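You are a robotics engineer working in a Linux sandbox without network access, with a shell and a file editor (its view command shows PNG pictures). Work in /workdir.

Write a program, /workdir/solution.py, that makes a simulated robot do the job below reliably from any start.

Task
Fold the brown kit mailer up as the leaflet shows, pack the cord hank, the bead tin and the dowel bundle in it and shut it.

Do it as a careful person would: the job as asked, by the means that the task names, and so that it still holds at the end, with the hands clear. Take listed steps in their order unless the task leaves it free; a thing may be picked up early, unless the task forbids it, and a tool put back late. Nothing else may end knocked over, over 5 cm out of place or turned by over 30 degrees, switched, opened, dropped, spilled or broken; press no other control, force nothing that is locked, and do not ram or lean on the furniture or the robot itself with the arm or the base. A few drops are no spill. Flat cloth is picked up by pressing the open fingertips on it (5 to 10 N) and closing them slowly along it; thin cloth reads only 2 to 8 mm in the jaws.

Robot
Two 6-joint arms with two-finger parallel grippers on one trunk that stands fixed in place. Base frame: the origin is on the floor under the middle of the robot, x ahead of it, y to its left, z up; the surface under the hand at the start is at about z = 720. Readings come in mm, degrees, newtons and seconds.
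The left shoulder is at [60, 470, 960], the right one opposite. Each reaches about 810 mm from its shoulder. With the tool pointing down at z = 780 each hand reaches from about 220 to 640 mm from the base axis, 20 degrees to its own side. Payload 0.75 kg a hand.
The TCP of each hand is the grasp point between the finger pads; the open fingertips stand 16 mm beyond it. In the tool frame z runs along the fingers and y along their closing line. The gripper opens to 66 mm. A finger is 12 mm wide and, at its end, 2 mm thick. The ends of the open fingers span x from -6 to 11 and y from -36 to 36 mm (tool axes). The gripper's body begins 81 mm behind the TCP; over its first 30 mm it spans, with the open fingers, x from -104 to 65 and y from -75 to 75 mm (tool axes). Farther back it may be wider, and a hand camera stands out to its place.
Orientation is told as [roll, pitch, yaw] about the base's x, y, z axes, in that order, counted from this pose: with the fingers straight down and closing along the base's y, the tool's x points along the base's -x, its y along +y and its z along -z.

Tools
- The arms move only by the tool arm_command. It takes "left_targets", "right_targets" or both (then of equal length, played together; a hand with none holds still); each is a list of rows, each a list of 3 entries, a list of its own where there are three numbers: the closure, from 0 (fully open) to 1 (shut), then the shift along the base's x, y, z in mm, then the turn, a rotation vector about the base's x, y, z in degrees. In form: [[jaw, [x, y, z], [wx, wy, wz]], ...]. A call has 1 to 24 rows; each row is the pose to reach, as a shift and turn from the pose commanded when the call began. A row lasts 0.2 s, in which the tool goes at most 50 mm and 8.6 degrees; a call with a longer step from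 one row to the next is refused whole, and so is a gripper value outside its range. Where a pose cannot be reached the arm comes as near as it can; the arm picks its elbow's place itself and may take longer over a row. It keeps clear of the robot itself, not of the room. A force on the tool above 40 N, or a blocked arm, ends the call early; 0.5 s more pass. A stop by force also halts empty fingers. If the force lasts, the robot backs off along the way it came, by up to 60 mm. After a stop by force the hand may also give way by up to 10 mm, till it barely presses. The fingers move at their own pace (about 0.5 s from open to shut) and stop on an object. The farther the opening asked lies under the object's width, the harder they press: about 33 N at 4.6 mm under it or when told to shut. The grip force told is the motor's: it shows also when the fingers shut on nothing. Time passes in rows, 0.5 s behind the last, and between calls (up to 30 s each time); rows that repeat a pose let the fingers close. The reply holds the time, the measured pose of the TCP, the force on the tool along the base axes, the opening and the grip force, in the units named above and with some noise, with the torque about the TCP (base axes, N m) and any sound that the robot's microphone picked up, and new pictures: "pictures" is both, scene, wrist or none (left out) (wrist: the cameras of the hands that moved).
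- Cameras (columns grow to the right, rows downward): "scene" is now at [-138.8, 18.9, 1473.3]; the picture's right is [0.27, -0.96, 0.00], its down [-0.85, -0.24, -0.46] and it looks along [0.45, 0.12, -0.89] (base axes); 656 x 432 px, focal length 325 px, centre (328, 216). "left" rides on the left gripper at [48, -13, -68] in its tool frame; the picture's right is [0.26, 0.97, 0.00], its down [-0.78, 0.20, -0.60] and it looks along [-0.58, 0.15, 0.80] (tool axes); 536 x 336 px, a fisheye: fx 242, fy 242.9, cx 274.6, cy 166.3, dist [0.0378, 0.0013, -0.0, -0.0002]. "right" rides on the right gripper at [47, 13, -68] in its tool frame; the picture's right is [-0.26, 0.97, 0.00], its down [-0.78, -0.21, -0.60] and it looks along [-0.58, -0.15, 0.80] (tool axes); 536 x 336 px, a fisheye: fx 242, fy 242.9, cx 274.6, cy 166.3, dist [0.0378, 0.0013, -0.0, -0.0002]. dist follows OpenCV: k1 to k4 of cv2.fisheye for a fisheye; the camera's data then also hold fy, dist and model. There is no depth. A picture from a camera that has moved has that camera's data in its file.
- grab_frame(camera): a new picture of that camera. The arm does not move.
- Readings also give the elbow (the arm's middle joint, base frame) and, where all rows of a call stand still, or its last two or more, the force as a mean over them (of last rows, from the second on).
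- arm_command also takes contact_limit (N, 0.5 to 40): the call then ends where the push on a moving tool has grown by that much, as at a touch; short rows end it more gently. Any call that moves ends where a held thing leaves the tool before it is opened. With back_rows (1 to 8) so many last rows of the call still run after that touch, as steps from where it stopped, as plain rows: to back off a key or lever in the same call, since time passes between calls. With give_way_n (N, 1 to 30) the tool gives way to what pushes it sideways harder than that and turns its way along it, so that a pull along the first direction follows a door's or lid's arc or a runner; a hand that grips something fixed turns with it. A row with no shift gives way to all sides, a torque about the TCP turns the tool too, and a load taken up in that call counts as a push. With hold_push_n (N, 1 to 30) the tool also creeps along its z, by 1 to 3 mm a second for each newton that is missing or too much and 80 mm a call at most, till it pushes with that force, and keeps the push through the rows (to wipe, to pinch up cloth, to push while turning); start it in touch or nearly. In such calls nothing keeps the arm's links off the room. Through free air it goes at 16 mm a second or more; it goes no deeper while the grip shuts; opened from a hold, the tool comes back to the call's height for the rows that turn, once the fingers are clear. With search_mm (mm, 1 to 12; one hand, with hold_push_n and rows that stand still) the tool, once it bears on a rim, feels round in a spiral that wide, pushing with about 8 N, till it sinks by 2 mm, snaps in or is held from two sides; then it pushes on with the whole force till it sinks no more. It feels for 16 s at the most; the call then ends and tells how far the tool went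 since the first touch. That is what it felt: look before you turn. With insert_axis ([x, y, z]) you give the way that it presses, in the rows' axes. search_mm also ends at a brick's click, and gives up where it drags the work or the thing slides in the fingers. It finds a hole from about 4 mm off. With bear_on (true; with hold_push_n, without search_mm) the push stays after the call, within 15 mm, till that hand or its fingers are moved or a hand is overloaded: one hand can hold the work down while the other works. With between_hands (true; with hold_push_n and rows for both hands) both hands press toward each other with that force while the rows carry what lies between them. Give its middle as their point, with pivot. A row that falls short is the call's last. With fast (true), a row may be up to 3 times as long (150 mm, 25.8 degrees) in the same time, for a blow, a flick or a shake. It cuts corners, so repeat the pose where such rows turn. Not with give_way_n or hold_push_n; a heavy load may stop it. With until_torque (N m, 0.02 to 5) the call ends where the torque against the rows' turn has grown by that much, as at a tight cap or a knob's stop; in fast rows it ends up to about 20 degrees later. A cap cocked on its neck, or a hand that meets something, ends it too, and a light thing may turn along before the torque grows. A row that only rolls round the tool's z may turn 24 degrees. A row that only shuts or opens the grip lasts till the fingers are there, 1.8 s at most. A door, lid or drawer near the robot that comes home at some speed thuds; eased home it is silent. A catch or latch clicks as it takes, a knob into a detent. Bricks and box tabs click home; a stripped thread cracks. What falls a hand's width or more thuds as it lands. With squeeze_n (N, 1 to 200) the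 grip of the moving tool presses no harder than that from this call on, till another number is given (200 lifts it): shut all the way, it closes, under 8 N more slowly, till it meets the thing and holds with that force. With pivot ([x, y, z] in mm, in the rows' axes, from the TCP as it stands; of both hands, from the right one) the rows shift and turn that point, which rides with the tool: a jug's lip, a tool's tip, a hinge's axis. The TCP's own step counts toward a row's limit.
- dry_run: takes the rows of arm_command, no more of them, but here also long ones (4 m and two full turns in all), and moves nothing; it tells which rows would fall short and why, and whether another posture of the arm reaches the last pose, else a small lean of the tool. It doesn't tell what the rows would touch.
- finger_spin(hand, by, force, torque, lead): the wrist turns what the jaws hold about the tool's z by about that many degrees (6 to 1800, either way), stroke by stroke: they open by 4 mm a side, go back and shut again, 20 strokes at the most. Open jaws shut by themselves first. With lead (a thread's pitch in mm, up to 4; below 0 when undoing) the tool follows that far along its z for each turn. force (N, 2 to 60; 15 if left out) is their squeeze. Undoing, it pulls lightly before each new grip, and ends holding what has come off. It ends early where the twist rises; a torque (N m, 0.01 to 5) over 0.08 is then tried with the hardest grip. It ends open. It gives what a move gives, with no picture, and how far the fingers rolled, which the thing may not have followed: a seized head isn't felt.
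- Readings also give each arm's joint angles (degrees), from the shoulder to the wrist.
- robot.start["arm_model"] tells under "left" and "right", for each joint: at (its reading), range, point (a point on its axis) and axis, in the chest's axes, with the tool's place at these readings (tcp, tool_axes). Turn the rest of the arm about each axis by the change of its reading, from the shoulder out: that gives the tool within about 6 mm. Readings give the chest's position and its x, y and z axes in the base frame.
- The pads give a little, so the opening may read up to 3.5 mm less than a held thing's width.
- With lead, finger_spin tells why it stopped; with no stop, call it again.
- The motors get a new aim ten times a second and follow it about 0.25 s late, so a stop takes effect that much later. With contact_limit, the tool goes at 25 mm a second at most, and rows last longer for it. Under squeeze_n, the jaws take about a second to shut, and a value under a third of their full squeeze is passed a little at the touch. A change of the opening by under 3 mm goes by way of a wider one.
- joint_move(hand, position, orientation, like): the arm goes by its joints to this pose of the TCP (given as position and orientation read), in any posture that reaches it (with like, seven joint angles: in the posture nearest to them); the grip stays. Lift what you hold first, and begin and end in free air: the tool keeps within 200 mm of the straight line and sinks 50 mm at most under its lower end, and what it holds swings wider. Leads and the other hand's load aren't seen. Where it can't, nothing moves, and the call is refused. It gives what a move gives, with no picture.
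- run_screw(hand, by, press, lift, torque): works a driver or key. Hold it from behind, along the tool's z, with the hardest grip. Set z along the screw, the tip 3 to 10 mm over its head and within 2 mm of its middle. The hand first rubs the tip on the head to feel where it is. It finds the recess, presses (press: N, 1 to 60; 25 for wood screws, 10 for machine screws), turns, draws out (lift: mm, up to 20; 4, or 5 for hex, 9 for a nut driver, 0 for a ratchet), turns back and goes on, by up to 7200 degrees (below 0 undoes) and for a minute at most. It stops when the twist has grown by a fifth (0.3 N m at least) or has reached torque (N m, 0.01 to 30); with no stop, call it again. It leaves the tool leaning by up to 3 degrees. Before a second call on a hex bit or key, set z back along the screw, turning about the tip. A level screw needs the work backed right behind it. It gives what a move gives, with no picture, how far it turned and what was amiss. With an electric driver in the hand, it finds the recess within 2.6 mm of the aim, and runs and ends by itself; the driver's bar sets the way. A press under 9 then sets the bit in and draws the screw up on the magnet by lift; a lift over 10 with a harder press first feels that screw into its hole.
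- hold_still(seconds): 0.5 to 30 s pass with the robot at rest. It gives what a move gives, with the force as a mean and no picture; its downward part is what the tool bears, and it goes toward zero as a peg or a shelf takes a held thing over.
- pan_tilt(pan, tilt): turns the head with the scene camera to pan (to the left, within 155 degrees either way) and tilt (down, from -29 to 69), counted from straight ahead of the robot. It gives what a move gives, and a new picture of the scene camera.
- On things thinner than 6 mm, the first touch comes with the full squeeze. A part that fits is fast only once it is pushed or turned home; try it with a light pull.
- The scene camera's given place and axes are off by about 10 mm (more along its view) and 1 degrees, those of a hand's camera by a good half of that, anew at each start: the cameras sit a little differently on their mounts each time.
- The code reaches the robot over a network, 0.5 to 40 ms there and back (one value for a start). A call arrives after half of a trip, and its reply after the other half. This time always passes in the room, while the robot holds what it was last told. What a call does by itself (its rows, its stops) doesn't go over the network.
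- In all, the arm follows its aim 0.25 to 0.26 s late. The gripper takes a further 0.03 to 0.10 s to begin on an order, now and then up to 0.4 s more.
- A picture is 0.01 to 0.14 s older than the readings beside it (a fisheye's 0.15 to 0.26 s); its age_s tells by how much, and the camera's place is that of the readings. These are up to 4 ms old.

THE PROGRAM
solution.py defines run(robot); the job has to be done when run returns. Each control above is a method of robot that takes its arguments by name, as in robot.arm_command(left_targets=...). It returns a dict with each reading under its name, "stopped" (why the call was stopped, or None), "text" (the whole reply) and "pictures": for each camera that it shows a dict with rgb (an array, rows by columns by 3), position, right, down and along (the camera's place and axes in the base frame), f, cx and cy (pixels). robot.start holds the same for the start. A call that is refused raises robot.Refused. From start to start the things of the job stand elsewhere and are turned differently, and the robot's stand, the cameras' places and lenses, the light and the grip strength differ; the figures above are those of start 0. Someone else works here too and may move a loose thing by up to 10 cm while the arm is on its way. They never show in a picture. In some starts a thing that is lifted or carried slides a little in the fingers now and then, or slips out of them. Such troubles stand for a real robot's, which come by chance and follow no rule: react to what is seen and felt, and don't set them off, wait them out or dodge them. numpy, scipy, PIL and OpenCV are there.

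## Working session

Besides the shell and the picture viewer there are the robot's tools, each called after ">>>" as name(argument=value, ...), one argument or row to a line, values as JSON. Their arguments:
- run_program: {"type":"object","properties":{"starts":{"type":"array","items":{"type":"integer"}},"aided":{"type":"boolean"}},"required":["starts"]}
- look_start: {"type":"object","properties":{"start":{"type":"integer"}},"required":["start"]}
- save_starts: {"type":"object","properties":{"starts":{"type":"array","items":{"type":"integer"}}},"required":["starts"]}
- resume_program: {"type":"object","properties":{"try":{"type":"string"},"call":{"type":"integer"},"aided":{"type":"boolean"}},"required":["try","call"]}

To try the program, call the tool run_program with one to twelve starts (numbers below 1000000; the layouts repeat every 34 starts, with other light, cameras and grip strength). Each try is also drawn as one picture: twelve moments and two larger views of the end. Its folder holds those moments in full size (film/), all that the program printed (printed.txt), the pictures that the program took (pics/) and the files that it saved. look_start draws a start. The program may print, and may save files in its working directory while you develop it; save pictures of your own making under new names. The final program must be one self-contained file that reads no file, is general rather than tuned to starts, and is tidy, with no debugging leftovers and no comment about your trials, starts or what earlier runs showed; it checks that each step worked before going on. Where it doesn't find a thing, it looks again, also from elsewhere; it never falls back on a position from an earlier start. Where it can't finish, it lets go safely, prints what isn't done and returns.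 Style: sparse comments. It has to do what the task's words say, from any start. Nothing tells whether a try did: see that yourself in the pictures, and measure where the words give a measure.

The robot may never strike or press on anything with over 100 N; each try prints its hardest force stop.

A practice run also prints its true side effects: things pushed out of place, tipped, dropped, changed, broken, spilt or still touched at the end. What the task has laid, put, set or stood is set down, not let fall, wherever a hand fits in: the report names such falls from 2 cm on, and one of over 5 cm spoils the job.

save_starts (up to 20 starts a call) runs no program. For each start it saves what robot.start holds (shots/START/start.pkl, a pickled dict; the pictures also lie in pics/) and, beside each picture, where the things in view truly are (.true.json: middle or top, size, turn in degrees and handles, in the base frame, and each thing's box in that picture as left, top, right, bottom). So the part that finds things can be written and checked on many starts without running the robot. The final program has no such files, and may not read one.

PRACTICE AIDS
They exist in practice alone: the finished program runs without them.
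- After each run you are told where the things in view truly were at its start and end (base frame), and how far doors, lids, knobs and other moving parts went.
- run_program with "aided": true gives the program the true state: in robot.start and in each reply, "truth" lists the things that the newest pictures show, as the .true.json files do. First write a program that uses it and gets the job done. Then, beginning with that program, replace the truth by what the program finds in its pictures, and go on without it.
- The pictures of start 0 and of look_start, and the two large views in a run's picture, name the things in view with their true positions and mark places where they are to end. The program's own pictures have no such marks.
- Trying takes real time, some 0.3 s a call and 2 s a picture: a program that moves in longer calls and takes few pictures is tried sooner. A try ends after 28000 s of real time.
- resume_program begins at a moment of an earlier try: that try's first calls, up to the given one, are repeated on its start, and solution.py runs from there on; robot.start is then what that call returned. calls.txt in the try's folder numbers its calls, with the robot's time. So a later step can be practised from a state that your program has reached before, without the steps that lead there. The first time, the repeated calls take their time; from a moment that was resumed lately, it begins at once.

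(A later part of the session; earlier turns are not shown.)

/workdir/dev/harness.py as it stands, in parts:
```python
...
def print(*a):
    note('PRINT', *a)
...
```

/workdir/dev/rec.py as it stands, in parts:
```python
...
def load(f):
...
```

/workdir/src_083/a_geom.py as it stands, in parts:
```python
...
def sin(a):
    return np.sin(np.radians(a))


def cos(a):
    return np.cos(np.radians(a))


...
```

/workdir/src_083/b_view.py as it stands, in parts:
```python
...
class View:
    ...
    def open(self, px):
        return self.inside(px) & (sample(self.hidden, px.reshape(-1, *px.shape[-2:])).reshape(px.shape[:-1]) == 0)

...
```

View /workdir/runs/083_start29/film.png

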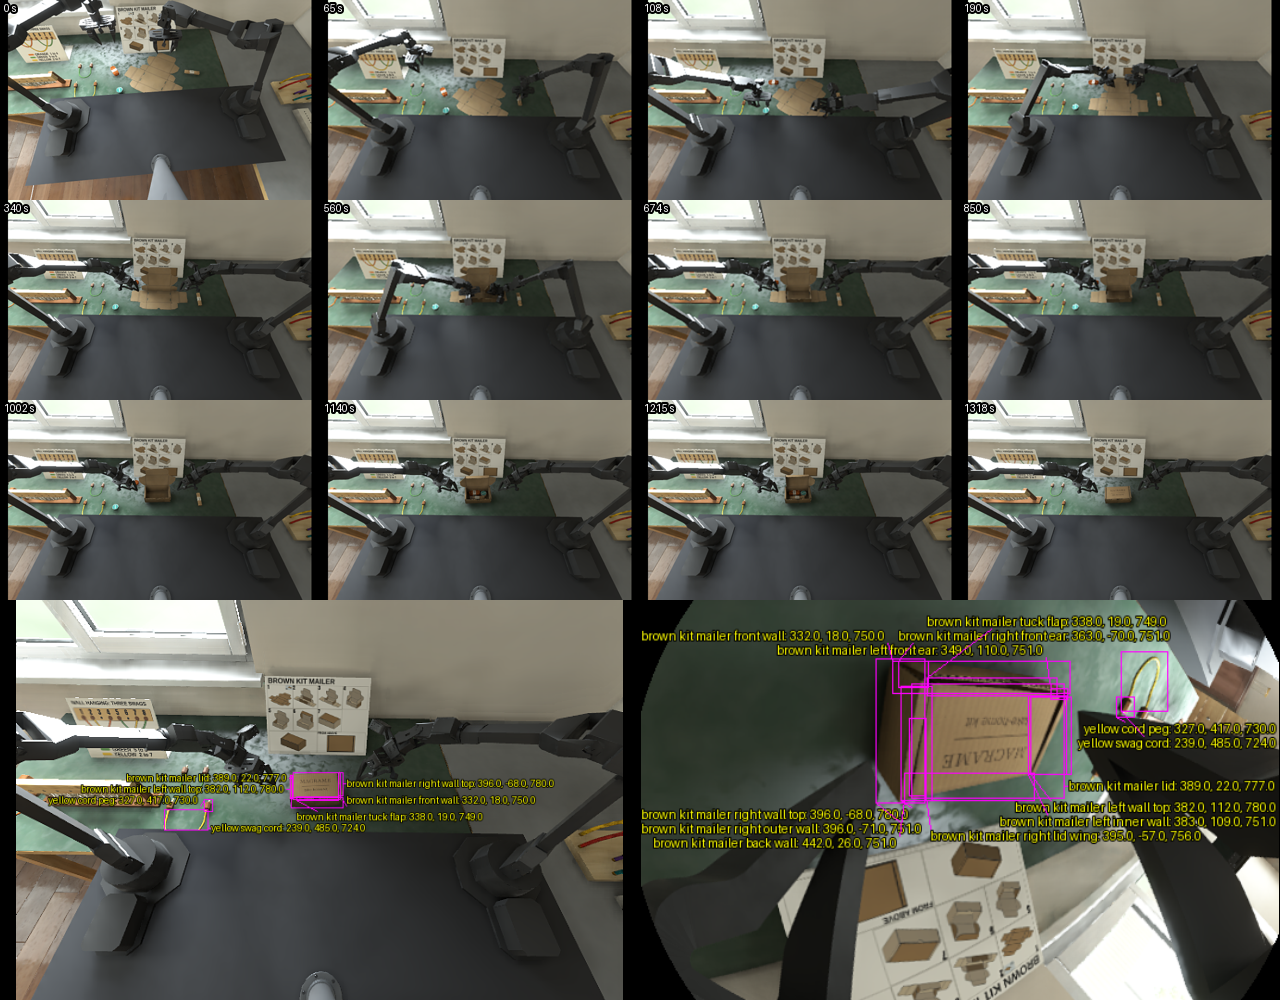

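```bash
cd /workdir && python3 dev/lg.py 083_start33 32 48 'xx' | sed -E 's/stopped in row.*/STOP/' | cut -c1-170; python3 dev/lg.py 083_start29 128 146 'B' | sed -E 's/stopped in row.*/STOP/' | cut -c1-170;  python3 dev/lg.py 083_start33 478 495 'Lid|Tk|B|F|lW|rW' | sed -E 's/stopped in row.*/STOP/; s/ R\([^g]*g0//' | cut -c1-170; python3 dev/lg.py 083_start29 20 45 'ch' | sed -E 's/stopped in row.*/STOP/' | cut -c1-170
```

```text
32 put:1706 R(94 -434 49.0)e(-0 1 2)f(1 0 -6)g32 box 244 111 722 12/0
33 travel:1004 L(128 120 82.5)e(43 8 37)f(1 -1 4)g0 R(73 -299 48.1)e(73 -134 3)f(-8 -5 2)g0 box 244 111 722 12/0
34 travel:1004 L(84 112 45.0)e(-1 0 -0)f(1 -2 4)g0 R(1 -163 44.6)e(1 2 -0)f(-4 -6 3)g0 box 244 111 722 12/0
35 press_card:1029 L(83 112 15.0)e(-2 -0 1)f(1 -1 4)g0 R(0 -163 12.5)e(0 2 -2)f(-3 -3 3)g0 box 244 111 722 12/0
36 press_card:1030 L(82 115 3.1)e(-3 3 -1)f(-1 2 16)g0 R(-1 -165 2.2)e(-1 -0 -2)f(0 2 7)g0 box 245 111 722 12/0
37 press_card:1032 L(82 115 3.0)e(-3 3 -0)f(-5 6 22)g0 R(-1 -165 2.2)e(-1 -0 0)f(2 3 13)g0 box 245 111 722 12/0
38 press_card:1032 L(83 115 2.9)e(-2 3 -0)f(-5 8 25)g0 R(-1 -165 2.2)e(-1 -0 -0)f(1 2 13)g0 box 245 111 722 12/0
39 drag:1154 L(-2 229 3.6)e(-85 114 1)f(4 -3 -2)g0 R(-29 -60 4.9)e(-28 105 3)f(-3 -7 3)g0 box 248 107 722 11/0 STOP
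40 withdraw:1061 L(80 116 71.8)e(-3 3 -2)f(0 1 -6)g0 box 248 107 722 11/0
41 withdraw:1061 R(-2 -164 71.1)e(-2 -1 -4)f(1 1 -6)g0 box 248 107 722 11/0
42 travel:1004 L(-77 149 174.8)e(-2 6 -2)f(2 -7 1)g66 R(-77 -145 168.6)e(-2 -2 -8)f(6 8 -2)g66 box 248 107 722 11/0
43 look_down:1069 box 248 107 722 11/0
44 travel:1004 L(83 116 42.7)e(-2 4 -2)f(-5 6 1)g0 R(2 -165 41.6)e(2 -0 -3)f(-6 -8 2)g0 box 248 107 722 11/0
45 press_card:1029 L(84 115 11.2)e(-1 3 -3)f(-4 5 4)g0 R(1 -165 13.5)e(1 -0 -1)f(-2 -2 3)g0 box 248 107 722 11/0
46 press_card:1030 L(85 112 3.5)e(-0 -0 -1)f(-1 -1 3)g0 R(-2 -165 2.3)e(-2 -0 -2)f(-1 -1 11)g0 box 248 107 722 11/0
47 press_card:1032 L(85 112 3.0)e(-0 0 -0)f(2 -4 11)g0 R(-2 -165 2.2)e(-2 -0 -0)f(2 2 17)g0 box 248 107 722 11/0
48 press_card:1032 L(85 112 3.0)e(-0 0 -0)f(2 -2 14)g0 R(-2 -165 2.2)e(-2 -0 -0)f(-0 0 20)g0 box 248 107 722 11/0
128 travel:1004 L(-75 143 177.7)e(-0 -0 1)f(7 -7 -3)g66 R(-74 -143 177.7)e(1 -0 1)f(6 6 -2)g66 box 318 15 721 -1/0
129 look_down:1069 box 318 15 721 -1/0
130 travel:1004 L(-0 164 46.0)e(-0 -1 1)f(-6 7 2)g0 R(2 -165 46.4)e(2 0 1)f(-5 -6 3)g0 box 318 15 721 -1/0
131 press_card:1029 L(0 165 16.2)e(0 0 2)f(-1 2 4)g0 R(2 -165 16.0)e(2 0 2)f(-2 -1 3)g0 box 318 15 721 -1/0
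132 press_card:1030 L(-0 166 1.7)e(-0 1 -2)f(-4 4 10)g0 R(1 -165 2.7)e(1 -0 -1)f(1 3 6)g0 box 318 15 722 -1/0
133 press_card:1032 L(-0 166 1.6)e(-0 1 -0)f(0 1 22)g0 R(1 -165 2.6)e(1 -0 -0)f(2 1 16)g0 box 318 15 722 -1/0
134 press_card:1032 L(-0 166 1.6)e(-0 1 -0)f(0 0 24)g0 R(1 -165 2.6)e(1 -0 -0)f(1 1 18)g0 box 318 15 722 -1/0
135 drag:1154 L(-69 172 2.1)e(-69 6 1)f(4 0 4)g13 R(-75 -162 2.9)e(-76 3 0)f(6 4 3)g0 box 324 14 722 -1/0 STOP
136 withdraw:1061 L(-6 166 68.9)e(-7 -1 -3)f(-0 1 -7)g35 box 324 13 722 -2/0
137 withdraw:1061 R(-3 -166 72.0)e(-4 0 -1)f(-0 -1 -6)g0 box 323 12 722 -2/0
138 travel:1004 L(-81 142 174.2)e(-6 -1 -3)f(8 -7 -2)g66 R(-79 -145 173.2)e(-4 -2 -4)f(4 6 -4)g66 box 323 12 722 -2/0
139 look_down:1069 box 323 12 722 -2/0
140 travel:1004 L(-5 164 44.8)e(-5 -1 -0)f(-6 7 2)g0 R(-4 -164 45.1)e(-4 1 0)f(-5 -7 2)g0 box 323 12 722 -2/0
141 press_card:1029 L(-3 163 13.8)e(-3 -2 -0)f(-1 2 3)g0 R(-5 -166 13.6)e(-5 -1 -0)f(-5 -5 4)g0 box 323 12 722 -2/0
142 press_card:1030 L(-2 164 2.1)e(-2 -1 -2)f(2 -3 7)g0 R(-1 -163 2.8)e(-1 2 -1)f(1 1 8)g0 box 323 12 721 -2/0
143 press_card:1032 L(-1 164 1.9)e(-1 -1 -0)f(-0 -0 18)g0 R(-1 -163 2.7)e(-1 2 -0)f(2 3 18)g0 box 323 12 722 -2/0
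144 press_card:1032 L(-1 164 1.9)e(-1 -1 -0)f(-3 2 20)g0 R(-1 -163 2.7)e(-1 2 -0)f(2 3 18)g0 box 323 12 722 -2/0
145 drag:1154 L(-11 166 1.3)e(-10 2 -1)f(-18 15 29)g0 R(-10 -162 2.4)e(-10 1 -0)f(-17 -12 27)g0 box 386 12 722 0/0
146 drag:1154 L(-11 166 1.6)e(-10 3 -0)f(-18 14 29)g0 R(-10 -161 2.6)e(-10 2 -0)f(-16 -12 26)g0 box 394 11 722 0/0
478 shut:1576 L(78 86 168.2)e(0 0 3)f(-13 5 3)g66 box 403 7 721 3/0 B=84 F=84 lW=97 rW=99 Tk=63
479 shut:1576 L(78 86 166.2)e(0 0 1)f(-12 5 3)g66 box 403 7 721 3/0 B=84 F=84 lW=97 rW=99 Tk=63
480 shut:1577 L(60 55 157.6)e(-2 0 -0)f(2 -1 3)g66 box 403 7 721 3/0 F=84 lW=97 Lid=1 rW=99 Tk=63
481 shut:1578 L(48 56 155.7)e(5 1 7)f(11 -5 -2)g42 box 403 7 721 3/0 F=84 lW=97 Lid=10 rW=99 Tk=86
482 shut:1580 L(18 54 143.9)e(6 -1 8)f(6 -4 -0)g40 box 403 7 721 3/0 F=84 lW=97 Lid=15 rW=99 Tk=106
483 shut:1580 L(-2 53 128.9)e(4 -2 7)f(7 -3 0)g40 box 403 7 721 3/0 lW=97 Lid=30 rW=99 Tk=109
484 shut:1580 L(-17 53 112.6)e(2 -2 6)f(2 -1 4)g40 box 403 7 721 3/0 lW=97 Lid=44 rW=99 Tk=109
485 shut:1580 L(-28 53 93.3)e(-2 -2 -0)f(2 -3 6)g41 box 403 7 721 3/0 lW=97 rW=99 Tk=106
486 shut:1580 L(-32 53 77.5)e(-1 -2 1)f(-2 3 12)g40 box 403 7 721 3/0 lW=97 rW=103
487 shut:1581 L(-37 55 79.2)e(9 0 7)f(-3 5 15)g56 box 403 7 721 3/0 lW=97 rW=111
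488 shut:1582 L(-38 55 77.6)e(14 0 16)f(-3 8 26)g65 box 403 7 721 3/0 lW=97 rW=118
489 shut:1583 L(-38 55 76.7)e(14 0 15)f(2 4 31)g65 box 403 7 721 3/0 lW=97 rW=118
490 shut:1584 L(-38 55 75.9)e(14 0 14)f(0 3 30)g65 box 403 7 721 3/0 lW=97 rW=120
491 shut:1586 L(-42 57 88.1)e(2 2 -4)f(2 -1 -8)g64 box 403 7 721 3/0 lW=97 rW=123
492 unpin:1046 box 403 7 721 3/0 lW=97 rW=99 Tk=98
493 travel:1004 L(-80 126 159.2)e(-5 -17 -18)f(8 -5 -3)g64 R(-36 -125 124.8)e(39 18 -52)f(7 6 -5)g66 box 403 7 721 3/0 lW=97 Lid=72 rW=99 Tk=98
494 travel:1004 L(-75 147 172.2)e(-0 4 -5)f(5 -4 -3)g64 R(-74 -142 178.5)e(1 1 2)f(7 6 -4)g66 box 403 7 721 3/0 lW=97 rW=99 Tk=98
495 look_down:1069 box 403 7 721 3/0 F=84 lW=97 Lid=72 rW=99 Tk=98
20 look_down:1069 box 321 11 722 -30/0 ch=(424, 289, 730, -149, 0)
21 travel:1004 R(194 -251 105.0)e(-1 1 0)f(0 1 4)g66 box 321 11 722 -30/0 ch=(424, 289, 730, -149, 0)
22 travel:1004 R(186 -233 74.9)e(-1 -1 -0)f(-3 -6 3)g49 box 321 11 722 -30/0 ch=(424, 289, 730, -149, 0)
23 take:1685 R(186 -232 36.6)e(-1 -0 -0)f(1 1 4)g49 box 321 11 722 -30/0 ch=(424, 289, 730, -149, 0)
24 take:1686 R(186 -233 5.0)e(-1 -1 -0)f(-1 -3 4)g49 box 321 11 722 -30/0 ch=(424, 289, 730, -149, 0)
25 take:1687 R(187 -231 4.3)e(0 1 -1)f(-3 -5 4)g24 box 321 11 722 -30/0 ch=(424, 289, 730, -149, 0)
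26 take:1690 R(187 -231 46.2)e(-0 1 -1)f(0 -0 -7)g24 box 321 11 722 -30/0 ch=(424, 289, 730, -149, 0)
27 travel:1004 R(195 -235 49.2)e(1 1 2)f(1 0 -6)g24 box 321 11 722 -30/0 ch=(424, 289, 730, -149, 0)
28 put:1699 R(195 -236 39.9)e(2 1 1)f(1 1 3)g24 box 321 11 722 -30/0 ch=(424, 289, 730, -149, 0)
29 put:1701 R(194 -239 5.2)e(0 -2 -0)f(-2 -3 6)g24 box 321 11 722 -30/0 ch=(424, 289, 730, -149, 0)
30 put:1705 R(193 -238 4.1)e(-0 -2 -1)f(-3 -6 3)g32 box 321 11 722 -30/0 ch=(424, 289, 730, -149, 0)
31 put:1706 R(193 -236 46.9)e(-0 1 -1)f(1 -0 -6)g32 box 321 11 722 -30/0 ch=(424, 289, 730, -149, 0)
32 travel:1004 L(-63 277 104.1)e(-1 -0 -1)f(3 1 3)g66 box 321 11 722 -30/0 ch=(424, 289, 730, -149, 0)
33 travel:1004 L(-53 297 73.5)e(-1 1 -1)f(-9 0 2)g66 box 321 11 722 -30/0 ch=(424, 289, 730, -149, 0)
34 take:1685 L(-53 296 36.1)e(-1 1 -1)f(3 -1 4)g66 box 321 11 722 -30/0 ch=(442, 273, 730, -147, 1)
35 take:1686 L(-53 296 4.8)e(-2 0 -0)f(-6 -1 4)g66 box 321 11 722 -30/0 ch=(491, 229, 730, -148, 0)
36 take:1687 L(-50 295 4.3)e(2 -1 -1)f(-8 -0 3)g3 box 321 11 722 -30/0 ch=(491, 229, 730, -148, 0)
37 withdraw:1061 L(-48 293 74.5)e(1 -2 0)f(-1 1 -7)g25 box 321 11 722 -30/0 ch=(491, 229, 730, -148, 0)
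38 withdraw:1061 R(193 -233 120.3)e(-1 1 0)f(0 0 -7)g54 box 321 11 722 -30/0 ch=(491, 229, 730, -148, 0)
39 travel:1004 L(-74 143 177.7)e(1 -0 1)f(10 -1 -4)g66 R(-75 -144 174.6)e(-0 -1 -2)f(-2 9 -2)g66 box 321 11 722 -30/0 ch=(491, 229, 730, -148, 0)
40 look_down:1069 box 321 11 722 -30/0 ch=(491, 229, 730, -148, 0)
41 travel:1004 L(28 258 105.7)e(1 -1 1)f(-11 1 2)g66 box 321 11 722 -30/0 ch=(491, 229, 730, -148, 0)
42 travel:1004 L(37 280 76.4)e(0 1 1)f(-11 -0 2)g66 box 321 11 722 -30/0 ch=(491, 229, 730, -148, 0)
43 take:1685 L(39 280 37.9)e(2 2 1)f(3 0 4)g66 box 321 11 722 -30/0 ch=(491, 229, 730, -148, 0)
44 take:1685 L(37 279 35.0)e(-0 0 -2)f(15 1 -6)g66 box 321 11 722 -30/0 ch=(491, 229, 730, -148, 0)
45 take:1686 L(34 277 3.3)e(-3 -2 -2)f(-11 1 4)g66 box 321 11 722 -30/0 ch=(491, 229, 730, -148, 0)
```

```bash
cd /workdir && ls *.png tmp/*.png 2>/dev/null | grep -i -E 'leaf' ; python3 - <<'E'
import cv2,glob
fs=sorted(glob.glob('/workdir/runs/083_start22/pics/*scene.png'))
print(len(fs), fs[:3])
im=cv2.imread(fs[6]); print(im.shape)
cv2.imwrite('/workdir/tmp/leaf.png',cv2.resize(im[10:140,220:430],None,fx=5,fy=5,interpolation=cv2.INTER_CUBIC))
E
```

```text
30 ['/workdir/runs/083_start22/pics/000_scene.png', '/workdir/runs/083_start22/pics/002_scene.png', '/workdir/runs/083_start22/pics/025_scene.png']
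(432, 656, 3)
```

```bash
cd /workdir && python3 - <<'E'
import pickle,glob,numpy as np
np.set_printoptions(precision=1,suppress=True,linewidth=200)
for d in sorted(glob.glob('/workdir/runs/08[23]*')):
  L=pickle.load(open(d+'/log.pkl','rb')); out=[]; T={}
  idx=[i for i,e in enumerate(L) if any(w.startswith('shut:') for w in e['where'])]
  i0=idx[0]; seq=[i for i in idx if i<i0+32]
  first=[i for i in seq if not any(w.startswith(('press_ridge','unpin')) for w in L[i]['where'])]
  def tr(e):
      t=e['truth']['brown kit mailer']; return t
  s=''
  for i in (first[0],first[len(first)//2],first[-2]):
      e=L[i]; s+=' R%s'%e['tips']['right'][0]+' box%s'%np.array([*tr(e)['centre'][:2],tr(e)['yaw']+90])
  # things relative to box
  e=L[i0]; b=None
  for e in L[:i0]:
      for n,t in e['truth'].items(): T[n]=t
  b=T['brown kit mailer']; a=np.radians(b['yaw']+90); R=np.array([[np.cos(a),np.sin(a)],[-np.sin(a),np.cos(a)]])
  th=' '.join('%s%s z%d y%d'%(n[:4],np.round(R@(np.array(T[n]['centre'][:2])-b['centre'][:2])),T[n]['centre'][2]-720,(T[n]['yaw']-b['yaw']+90)%180-90) for n in ('bead tin','cord hank','dowel bundle'))
  print(d[-11:],s,th)
E
python3 dev/lg.py 083_start33 472 492 'rW' | sed -E 's/stopped in row.*/STOP/' | cut -c1-170
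```

```text
/082_start1  R[-13.5 -90.7  62.4] box[395.  -1.   1.] R[-13.6 -90.5  62.9] box[395.   0.   0.] R[-13.6 -91.7  62.2] box[399.  -2.  -2.] bead[ 22. -45.] z13 y-54 cord[32. 24.] z13 y0 dowe[-16.   0.] z11 y0
082_start13  R[-14.1 -90.7  60.8] box[405.  14.  -1.] R[-13.9 -91.   60.7] box[407.  13.  -2.] R[-14.3 -90.8  60.7] box[407.  14.  -2.] bead[ 28. -43.] z13 y-3 cord[33. 27.] z13 y0 dowe[-13.  -1.] z11 y0
082_start14  R[-14.9 -91.1  61.8] box[392.  11.   0.] R[-15.6 -90.5  61.7] box[389.  12.   2.] R[-15.6 -89.9  61.8] box[388.  12.   2.] bead[ 21. -44.] z13 y45 cord[32. 24.] z13 y-1 dowe[-14.   0.] z11 y0
082_start16  R[-13.9 -91.3  62.1] box[392. -11.   2.] R[-14.  -90.8  62. ] box[391. -10.   2.] R[-14.5 -90.2  61.9] box[389. -10.   3.] bead[ 21. -44.] z13 y30 cord[32. 22.] z13 y0 dowe[-14.   1.] z11 y-1
082_start17  R[-14.4 -89.6  62.8] box[392.   0.   6.] R[-14.8 -89.1  62.6] box[391.   0.   6.] R[-14.6 -90.1  61.9] box[391.   0.   6.] bead[ 21. -43.] z13 y-34 cord[31. 20.] z13 y-1 dowe[-15.   2.] z11 y-1
082_start18  R[-14.7 -90.9  61.5] box[387. -28.   2.] R[-14.9 -90.5  61.5] box[386. -28.   3.] R[-15.  -90.1  61.2] box[385. -27.   4.] bead[ 24. -43.] z13 y89 cord[33. 22.] z13 y0 dowe[-12.   4.] z11 y-1
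082_start19  R[-14.9 -91.1  61.5] box[393.   8.   2.] R[-16.3 -91.   60.8] box[389.   9.   4.] R[-14.4 -91.3  61.1] box[388.   9.   4.] bead[ 23. -43.] z13 y-27 cord[32. 24.] z13 y1 dowe[-16.   8.] z11 y0
082_start20  R[-12.9 -89.9  62.7] box[391. -38.   3.] R[-13.8 -91.   62. ] box[389. -38.   4.] R[-13.9 -91.6  62.2] box[391. -38.   3.] bead[ 19. -46.] z13 y62 cord[33. 28.] z13 y0 dowe[-15.  -2.] z11 y-2
083_start21  R[-13.4 -91.4  61.6] box[390. -25.   1.] R[-13.5 -91.2  61.5] box[389. -25.   1.] R[-14.  -91.2  61.4] box[388. -24.   1.] bead[ 24. -44.] z13 y46 cord[31. 23.] z13 y1 dowe[-14.  -1.] z11 y-2
083_start22  R[-14.7 -90.4  60.6] box[397.  -2.   2.] R[-15.9 -91.6  60.1] box[395.  -1.   3.] R[-17.3 -92.8  59.4] box[395.  -1.   2.] bead[ 25. -48.] z13 y72 cord[32. 17.] z13 y-2 dowe[-15.  -5.] z11 y-1
083_start24  R[-14.4 -91.1  61.7] box[392. -21.   4.] R[-14.9 -89.1  62. ] box[390. -19.   5.] R[-15.  -90.8  61.5] box[392. -20.   4.] bead[ 20. -42.] z13 y-14 cord[32. 23.] z13 y0 dowe[-14.  -0.] z11 y0
083_start25  R[-13.9 -91.3  61.4] box[406. -35.   1.] R[-14.  -91.6  61.3] box[406. -34.   1.] R[-14.3 -91.7  61.2] box[405. -35.   1.] bead[ 18. -43.] z13 y-4 cord[31. 21.] z13 y0 dowe[-16.   6.] z11 y-1
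083_start26  R[-13.7 -90.   62.2] box[403.   9.   1.] R[-13.8 -90.   62.1] box[403.   9.   1.] R[-14.1 -89.9  62. ] box[402.   9.   1.] bead[ 24. -43.] z13 y30 cord[31. 26.] z13 y0 dowe[-14.  -1.] z11 y-1
083_start27  R[-14.7 -89.2  61.8] box[396.   7.   3.] R[-14.1 -88.8  62.1] box[397.   7.   3.] R[-15.4 -91.3  61.1] box[395.   8.   4.] bead[ 21. -41.] z13 y69 cord[32. 26.] z13 y0 dowe[-14.   2.] z11 y0
083_start28  R[-13.7 -90.7  62.5] box[396.  -3.   0.] R[-13.8 -90.1  62.7] box[394.  -3.   1.] R[-13.9 -89.7  62.6] box[394.  -3.   1.] bead[ 23. -43.] z13 y23 cord[32. 26.] z13 y0 dowe[-14.   2.] z11 y1
083_start29  R[-14.4 -91.5  61.3] box[389.  22.   4.] R[-14.6 -91.2  61.2] box[389.  22.   4.] R[-14.9 -90.5  61. ] box[389.  22.   4.] bead[ 20. -44.] z13 y18 cord[32. 26.] z13 y3 dowe[-14.   6.] z11 y0
083_start31  R[-15.3 -90.9  61.5] box[407.  11.   6.] R[-15.3 -90.4  61.5] box[407.  11.   6.] R[-15.1 -90.1  61.4] box[407.  11.   6.] bead[ 22. -43.] z13 y-3 cord[32. 30.] z13 y1 dowe[-13.   5.] z11 y-1
083_start33  R[-13.9 -90.   62.4] box[403.   7.   3.] R[-14.  -90.3  62.4] box[403.   7.   3.] R[-15.8 -90.1  62.1] box[403.   7.   3.] bead[ 18. -46.] z13 y-18 cord[32. 18.] z13 y0 dowe[-15.   2.] z11 y-2
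472 travel:1004 L(-3 118 211.2)e(-105 -15 34)f(-9 5 -0)g66 R(-42 -120 133.5)e(-29 -30 38)f(-6 -6 2)g0 box 403 7 721 3/0 rW=99
473 travel:1004 L(104 135 175.7)e(2 2 -1)f(-14 4 4)g66 R(-13 -91 95.3)e(-0 -1 0)f(-7 -6 2)g0 box 403 7 721 3/0 rW=99
474 press_ridge:1478 R(-13 -92 71.6)e(0 -1 -0)f(2 2 3)g0 box 403 7 721 3/0 rW=99
475 press_ridge:1479 R(-14 -90 62.7)e(-1 0 -0)f(2 0 11)g0 box 403 7 721 3/0 rW=99
476 press_ridge:1483 R(-14 -90 62.4)e(-1 0 -1)f(5 2 20)g0 box 403 7 721 3/0 rW=99
477 shut:1576 L(73 85 161.4)e(-5 -0 -4)f(10 -4 -3)g66 box 403 7 721 3/0 rW=99
478 shut:1576 L(78 86 168.2)e(0 0 3)f(-13 5 3)g66 box 403 7 721 3/0 rW=99
479 shut:1576 L(78 86 166.2)e(0 0 1)f(-12 5 3)g66 box 403 7 721 3/0 rW=99
480 shut:1577 L(60 55 157.6)e(-2 0 -0)f(2 -1 3)g66 box 403 7 721 3/0 rW=99
481 shut:1578 L(48 56 155.7)e(5 1 7)f(11 -5 -2)g42 box 403 7 721 3/0 rW=99
482 shut:1580 L(18 54 143.9)e(6 -1 8)f(6 -4 -0)g40 box 403 7 721 3/0 rW=99
483 shut:1580 L(-2 53 128.9)e(4 -2 7)f(7 -3 0)g40 box 403 7 721 3/0 rW=99
484 shut:1580 L(-17 53 112.6)e(2 -2 6)f(2 -1 4)g40 box 403 7 721 3/0 rW=99
485 shut:1580 L(-28 53 93.3)e(-2 -2 -0)f(2 -3 6)g41 box 403 7 721 3/0 rW=99
486 shut:1580 L(-32 53 77.5)e(-1 -2 1)f(-2 3 12)g40 box 403 7 721 3/0 rW=103
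487 shut:1581 L(-37 55 79.2)e(9 0 7)f(-3 5 15)g56 box 403 7 721 3/0 rW=111
488 shut:1582 L(-38 55 77.6)e(14 0 16)f(-3 8 26)g65 box 403 7 721 3/0 rW=118
489 shut:1583 L(-38 55 76.7)e(14 0 15)f(2 4 31)g65 box 403 7 721 3/0 rW=118
490 shut:1584 L(-38 55 75.9)e(14 0 14)f(0 3 30)g65 R(-16 -90 62.1)e(-3 0 -1)f(1 -1 21)g0 box 403 7 721 3/0 rW=120
491 shut:1586 L(-42 57 88.1)e(2 2 -4)f(2 -1 -8)g64 box 403 7 721 3/0 rW=123
492 unpin:1046 R(-12 -110 94.4)e(1 0 1)f(7 7 -6)g0 box 403 7 721 3/0 rW=99
```

View /workdir/tmp/leaf.png

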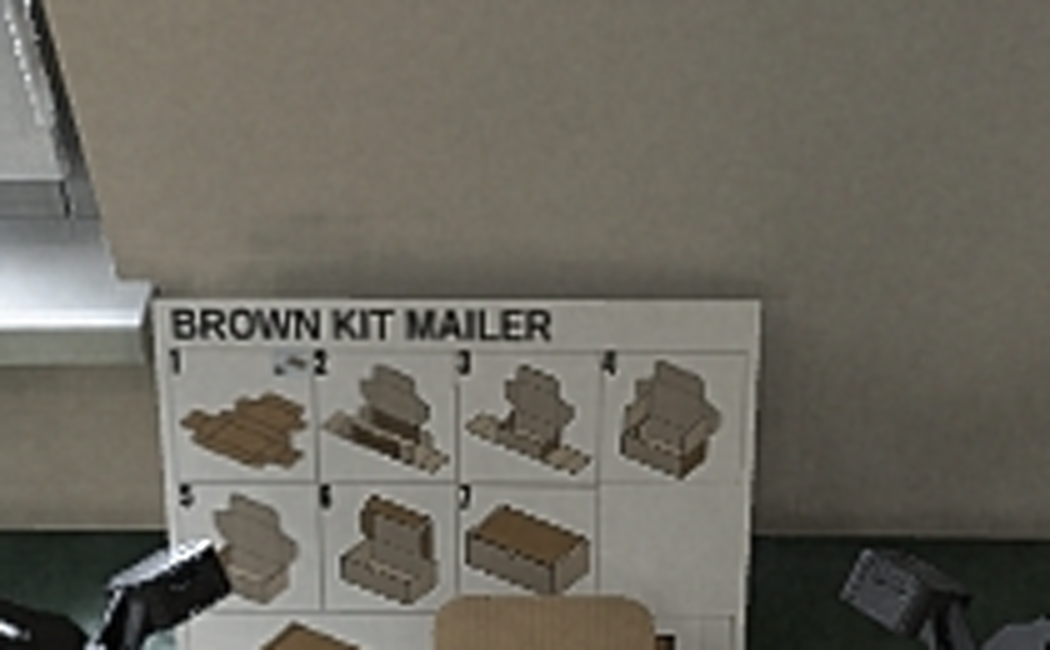

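```bash
cd /workdir && ls runs/083_start33/film; sed -n '484,503p' runs/083_start33/calls.txt | tr '\n' ' '; tail -8 runs/083_start33/out.txt | cut -c1-200; python3 - <<'E'
import pickle,glob,numpy as np
for d in sorted(glob.glob('/workdir/runs/083*')):
  L=pickle.load(open(d+'/log.pkl','rb'))
  idx=[e for e in L if any(w.startswith('shut:') for w in e['where'])]
  def g(n): 
      v=[e['truth'][n]['now'] for e in idx if n in e['truth']]; return '%.0f..%.0f'%(min(v),max(v)) if v else '-'
  print(d[-8:], 'lW',g('brown kit mailer left lid wing'),'rW',g('brown kit mailer right lid wing'),'Tk',g('brown kit mailer tuck flap'), open(d+'/out.txt').read().split('\n')[1][:80], [l for l in open(d+'/out.txt') if 'seen' in l][-2][:70])
E
```

```text
00_0s.png
01_46s.png
02_115s.png
03_182s.png
04_294s.png
05_485s.png
06_661s.png
07_767s.png
08_920s.png
09_1018s.png
10_1249s.png
11_1345s.png
484 1273.7 s arm_command 485 1274.6 s arm_command 486 1275.5 s arm_command 487 1277.3 s arm_command 488 1278.2 s arm_command 489 1279.0 s arm_command 490 1299.5 s hold_still 491 1301.0 s arm_command 492 1302.1 s arm_command 493 1305.8 s arm_command 494 1309.2 s arm_command 495 1309.2 s grab_frame 496 1316.6 s arm_command 497 1317.3 s arm_command 498 1319.6 s arm_command 499 1340.1 s hold_still 500 1341.6 s arm_command 501 1344.6 s arm_command 502 1344.6 s grab_frame 429 seen [401.  12.   3.]  s0.87 B=82(85) Lid=7(2) lW=37(34)
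443 seen [402.  13.   2.]  s0.85 B=82 Lid=2(-4) lW=98(97)
458 seen [401.  12.   2.]  s0.86 B=83(84) Lid=2(1) rW=35(34)
471 seen [402.  13.   3.]  s0.85 B=82 Lid=2(-4) rW=98(99)
== shut the lid  call 471 clock 1249 real 1830
495 seen [401.  13.   3.]  s0.94 Lid=75(72) Tk=85(98)
502 seen [401.  14.   3.]  s0.95 Lid=97(91) Tk=81(88)
== END call 502 clock 1345 real 1978
_start21 lW 98..99 rW 98..98 Tk 65..112 calibrated [328.2 -27.1 -10. ] shift [12.2 -1.1  0. ] 479 seen [402. -25.   0.]  s0.94 B=85 Lid=0(-4) rW=95(98)

_start22 lW 98..98 rW 98..99 Tk 64..116 calibrated [267.4  62.2  -8.2] shift [12.4 -1.8 -0.2] 443 seen [408.  -5.   2.]  s0.93 B=86 Lid=-3(-6) rW=101(99)

_start24 lW 100..100 rW 99..99 Tk 64..115 calibrated [324.1 -45.8  -7.2] shift [ 5.1  1.2 -0.2] 421 seen [395. -18.   4.]  s0.89 B=83 Lid=-1(-6) rW=100(99)

_start25 lW 98..98 rW 98..98 Tk 64..114 calibrated [ 282.8 -129.1   21.6] shift [-1.2 -1.1 -0.4] 487 seen [405. -36.   1.]  s0.96 B=84 Lid=-2(-6) rW=100(98)

_start26 lW 99..99 rW 101..101 Tk 64..114 calibrated [317.2 114.5 -19.1] shift [ 3.2 -2.5 -0.1] 417 seen [406.   8.   1.]  s0.98 B=83 Lid=0(-6) rW=97(101)

_start27 lW 95..95 rW 98..98 Tk 64..107 calibrated [333.5 100.4   1.4] shift [9.5 2.4 0.4] 460 seen [404.   9.   3.]  s0.97 B=82 Lid=2(-4) rW=97(98)

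_start28 lW 100..100 rW 99..99 Tk 64..116 calibrated [333.8  25.3  35.7] shift [6.8 3.3 0.7] 500 seen [402.   2.   1.]  s0.91 B=83 Lid=4(-2) rW=100(99)

_start29 lW 95..95 rW 97..97 Tk 64..107 calibrated [329.   11.2 -29.6] shift [8.  0.2 0.4] 523 seen [396.  23.   5.]  s0.90 B=81 Lid=2(-6) rW=98(97)

_start31 lW 101..101 rW 100..100 Tk 64..110 calibrated [350.4  33.   14.9] shift [ 3.4  1.  -0.1] 480 seen [408.  11.   5.]  s0.94 B=84 Lid=-2(-6) rW=100(100)

_start33 lW 97..97 rW 99..123 Tk 63..109 calibrated [244.3 114.5  12.5] shift [0.3 3.5 0.5] 495 seen [401.  13.   3.]  s0.94 Lid=75(72) Tk=85(98)
```

```bash
cd /workdir && cat dev/dry.py && cat src/c_things.py
```

```text
# offline pass over layouts: ideal arms, no contact; reports reach problems and clearances
import sys,pickle,glob,json,time,traceback
exec(''.join(open(f).read() for f in sorted(glob.glob('/workdir/src/*.py'))))
np.set_printoptions(precision=1,suppress=True,linewidth=200)
class Fake:
    Refused=KeyError
    def __init__(s,st): s.start=st; s.r=dict(st); s.clock=0; s.n=0; s.out=[]; s.stuck={}
    def arm_command(s,**kw):
        J=s.J; f=sys._getframe(1); names=[]
        while f: names.append(f.f_code.co_name); loc=f.f_locals if f.f_code.co_name in('take','put') else locals().get('loc'); f=f.f_back
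        for h in SIDE:
            a=J.hands[h]; p,R=forward(h,a.aim); s.r[h+'_position']=p; s.r[h+'_orientation']=Rotation.from_matrix(R@DOWN).as_euler('xyz',degrees=True)
            if h+'_targets' in kw:
                g=66*(1-kw[h+'_targets'][-1][0]); n=len(kw[h+'_targets'])
                if g<.5: g=SIZES[loc['name']][1] if loc else 8.4 if 'latch' in names or 'steady' in names else 2.8
                s.r[h+'_finger_gap']=g
        s.clock+=.5+.2*n; s.n+=1; who=[x for x in names if x not in('send','move','go','reach','lift','travel','views','hold')][0]
        P=[hand_points(J.hands[h].here()) for h in SIDE]; d=cKDTree(P[0]).query(P[1],distance_upper_bound=40)[0].min()
        if d<18: s.out.append('%s hands %.0f'%(who,d))
        for h,p in zip(SIDE,P):
            d=np.hypot(np.maximum(p[:,0]-168,0),np.maximum(p[:,2]-880,0)).min()
            if d<8: s.out.append('%s %s deck %.0f'%(who,h,d))
        return dict(s.r,stopped=None,text='heard: click, click' if 'latch' in names and s.r['left_finger_gap']==8.4 or s.r['right_finger_gap']==8.4 else '',pictures={h:None for h in SIDE})
    def hold_still(s,seconds): s.clock+=seconds; return dict(s.r,stopped=None,text='')
class Dry(Job):
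    def views(s,goals): s.travel(goals); return []
    def look_down(s): return None
    def fit(s,views,changed): return s.box,s.angles
    def locate(s,name,views): pass
    def route(s,hand,goal,others):
        path=Job.route(s,hand,goal,others); ob=s.obstacles(hand,*others); load=SIZES.get(s.hands.carrying) if s.hands[hand].jaw<1 else None
        r=[s.room([w],ob,15,load) for w in [s.hands[hand].here()]+path]
        if min(r)<min(7,r[0]-1.5,r[-1]-1.5): s.robot.out.append('route %s %s %.0f (%.0f %.0f)'%(sys._getframe(3).f_code.co_name,hand,min(r),r[0],r[-1]))
        return path
    def pry(s,hand,x,crease,length,top,force):
        s.hands.go(hand,s.pry_start(hand,x,crease+length),*[s.pose(hand,(x,crease+length*cos(a),length*sin(a)),6,jaw=56,finger=OUT) for a in (0,top)])
    def withdraw(s): raise RuntimeError(traceback.format_exc()[-700:])
    def park(s,name,busy):
        was=s.places[name].values(); Job.park(s,name,busy); s.robot.out.append('park %s %s>%s'%(name[:4],np.int32(was),np.int32(s.places[name].values())))
    def put(s,hand,name,way,above):
        Job.put(s,hand,name,way,above)
        if VERB: print('   put',name,s.box.local(way.p),s.box.R.T@way.R[:,2],s.box.R.T@way.R[:,0])
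VERB='-v' in sys.argv
for k in [int(a) for a in sys.argv[1:] if a.isdigit()] or range(34):
    st=pickle.load(open(f'/workdir/shots/{k}/start.pkl','rb')); T={}
    for f in glob.glob(f'/workdir/shots/{k}/pics/*.true.json'):
        d=json.load(open(f))
        for t in (d if isinstance(d,list) else d.get('things',d)): T[t['name']]=t
    r=Fake(st); J=r.J=Dry(r); m=T['brown kit mailer']; J.box=Frame(*m['centre'][:2],m['yaw']+90); t0=time.time()
    J.places={n:Frame(*T[n]['centre'][:2],T[n]['yaw']) for n in SIZES}
    J.clutter=np.array([(327,600,TABLE)]+[(*t['centre'][:2],TABLE) for n,t in T.items() if 'peg' in n])
    J.far=max(580,J.box(np.c_[OUTLINE,OUTLINE[:,0]*0])[:,0].max(),max(footprint(n,p)[:,0].max() for n,p in J.places.items()))
    J.calibrate=lambda:(J.press_card(J.box),J.leave_card(),[])[2]; J.survey=lambda:None; J.observe=lambda *a:(J.views({h:J.station(h) for h in SIDE}),J.angles.update(J.fixed))[0]
    try:
        J.hands.move({h:[Way(vec(330,330*SIDE[h],950),DOWN,66)] for h in SIDE})
        for what,step in Job.STEPS: step(J)
    except Exception as e: r.out.append('FAIL %s: %s'%(what,e if isinstance(e,(RuntimeError,Trouble)) else traceback.format_exc()[-600:]))
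    print(k,'%d calls %.0f s cpu %.0f:'%(r.n,r.clock,time.time()-t0),'; '.join(dict.fromkeys(r.out)),flush=True)


# ---------------------------------------------------------------- the things in pictures

# corner: radius of the outline's corners; band: width of the paper band; level: the height at which the outline shows;
# warmth: the range of the thing's own; contrast: how warmth and brightness count at its outline.
Looks = namedtuple('Looks', 'corner band level warmth contrast')
LOOKS = {'bead tin': Looks(22, 0, 20, (-2, .02), (-5, 4)), 'cord hank': Looks(14, 23, 15, (.42, 2), (4, 0)),
         'dowel bundle': Looks(2, 32, 12, (.14, .62), (4, 2))}


def features(name):
    """Groups of edge points (place, outward direction, contrast), all of which a match needs."""
    (length, width, _), looks = SIZES[name], LOOKS[name]
    if not looks.band:
        rim = [vec(cos(t), sin(t)) for t in range(0, 360, 18)]
        return [[(looks.corner * out, out, looks.contrast) for out in rim[k:k + 5]] for k in range(0, 20, 5)]
    a, b = length / 2 - looks.corner, width / 2 - looks.corner
    end = [(vec(a, b * np.sign(t)) + looks.corner * vec(cos(t), sin(t)), vec(cos(t), sin(t)))
           for t in ((0,) if b > looks.corner else range(-75, 76, 30))]
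    end += [(vec(x, s * width / 2), vec(0, s)) for x in np.arange(looks.band / 2 + 6, a, 9) for s in (1, -1)]
    return ([[(s * at, s * out, looks.contrast) for at, out in end] for s in (1, -1)] +
            [[(vec(s * looks.band / 2, y * width), vec(-s, 0), (3, -2)) for y in (-.27, 0, .27)] for s in (1, -1)])


def match_thing(views, name, xs, ys, yaws):
    """For each turn and place, how like the thing the pictures are there, from 0 to 1."""
    cell, looks, groups = xs[1] - xs[0], LOOKS[name], features(name)
    m, apart = int(SIZES[name][0] / 2 / cell) + 6, 1.5 * cell + 1.5
    X, Y = np.meshgrid(*(a[0] + cell * np.arange(-m, len(a) + m) for a in (xs, ys)), indexing='ij')
    points = np.stack([X, Y, np.full_like(X, TABLE + looks.level)], -1)
    total, weights = np.zeros((2, len(groups), len(yaws), len(xs), len(ys)), np.float32)

    def at(image, offset):
        i, j = m + np.int32(np.round(offset / cell))
        return image[i:i + len(xs), j:j + len(ys)]

    for view in views:
        px, away = view.project(points), view.p - points
        warmth, light = cv2.split(cv2.GaussianBlur(sample(view.colours, px), (0, 0), .4 + .7 / cell))
        sharp = np.float32(view.open(px) * np.minimum(1, view.data['f'] * away[..., 2] / (away ** 2).sum(-1)))
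        own = np.clip(.5 + np.minimum(warmth - looks.warmth[0], looks.warmth[1] - warmth) / .12, 0, 1)
        for k, yaw in enumerate(yaws if sharp.any() else ()):
            R = rz(yaw)[:2, :2]
            for g, group in enumerate(groups):
                for place, out, (by_warmth, by_light) in group:
                    inner, outer = R @ (place - apart * out), R @ (place + apart * out)
                    fall = by_warmth * (at(warmth, inner) - at(warmth, outer)) + by_light * (at(light, inner) - at(light, outer))
                    weight = np.minimum(at(sharp, inner), at(sharp, outer)) / len(group)
                    total[g, k] += weight * np.tanh(fall) * at(own, inner)
                    weights[g, k] += weight
    return np.clip((total + .01) / (weights + .04), .02, 1).prod(0) ** (1 / len(groups))


def find_thing(views, name, low, high):
    """The best match for a thing within a rectangle of the table: how good it is, and its place."""
    def best(xs, ys, yaws):
        score = match_thing(views, name, xs, ys, yaws)
        return score, np.stack(np.meshgrid(yaws, xs, ys, indexing='ij'), -1)[..., [1, 2, 0]]

    turns = LOOKS[name].band > 0
    score, places = best(*(np.arange(a, b, 3.) for a, b in zip(low, high)), np.arange(0, 180, 10) if turns else [0])
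    (x, y, yaw), near = places[score == score.max()][0], np.arange(-8, 8.1, 1.)
    fine, places = best(x + near, y + near, yaw + 1.5 * near if turns else [0])
    return score.max(), Frame(*np.average(places.reshape(-1, 3), 0, np.exp((fine - fine.max()) / .015).ravel()))


def find_clutter(views, low, high):
    """Points of the table where something stands or lies, or where the table ends."""
    X, Y = np.meshgrid(*(np.arange(a, b, 4.) for a, b in zip(low, high)), indexing='ij')
    odd, bare, seen = np.zeros((3, *X.shape), bool)
    for view in views:
        px = view.project(np.stack([X, Y, np.full_like(X, TABLE + 6)], -1))
        r, g, b = np.log(sample(view.rgb, px) + 6).transpose(2, 0, 1)
        green, shown = g - (r + b) / 2, view.open(px)
        cord = cv2.morphologyEx(green, cv2.MORPH_TOPHAT, np.ones((5, 5))) > .11
        odd |= shown & ((r - .4 * g - .6 * b > .24) | cord & (g > 4.2))
        bare |= shown & ((g - r > .07) | (g > 5))
        seen |= shown
    taken = odd | seen & ~bare
    return np.c_[X[taken], Y[taken], np.full(taken.sum(), TABLE)]
```

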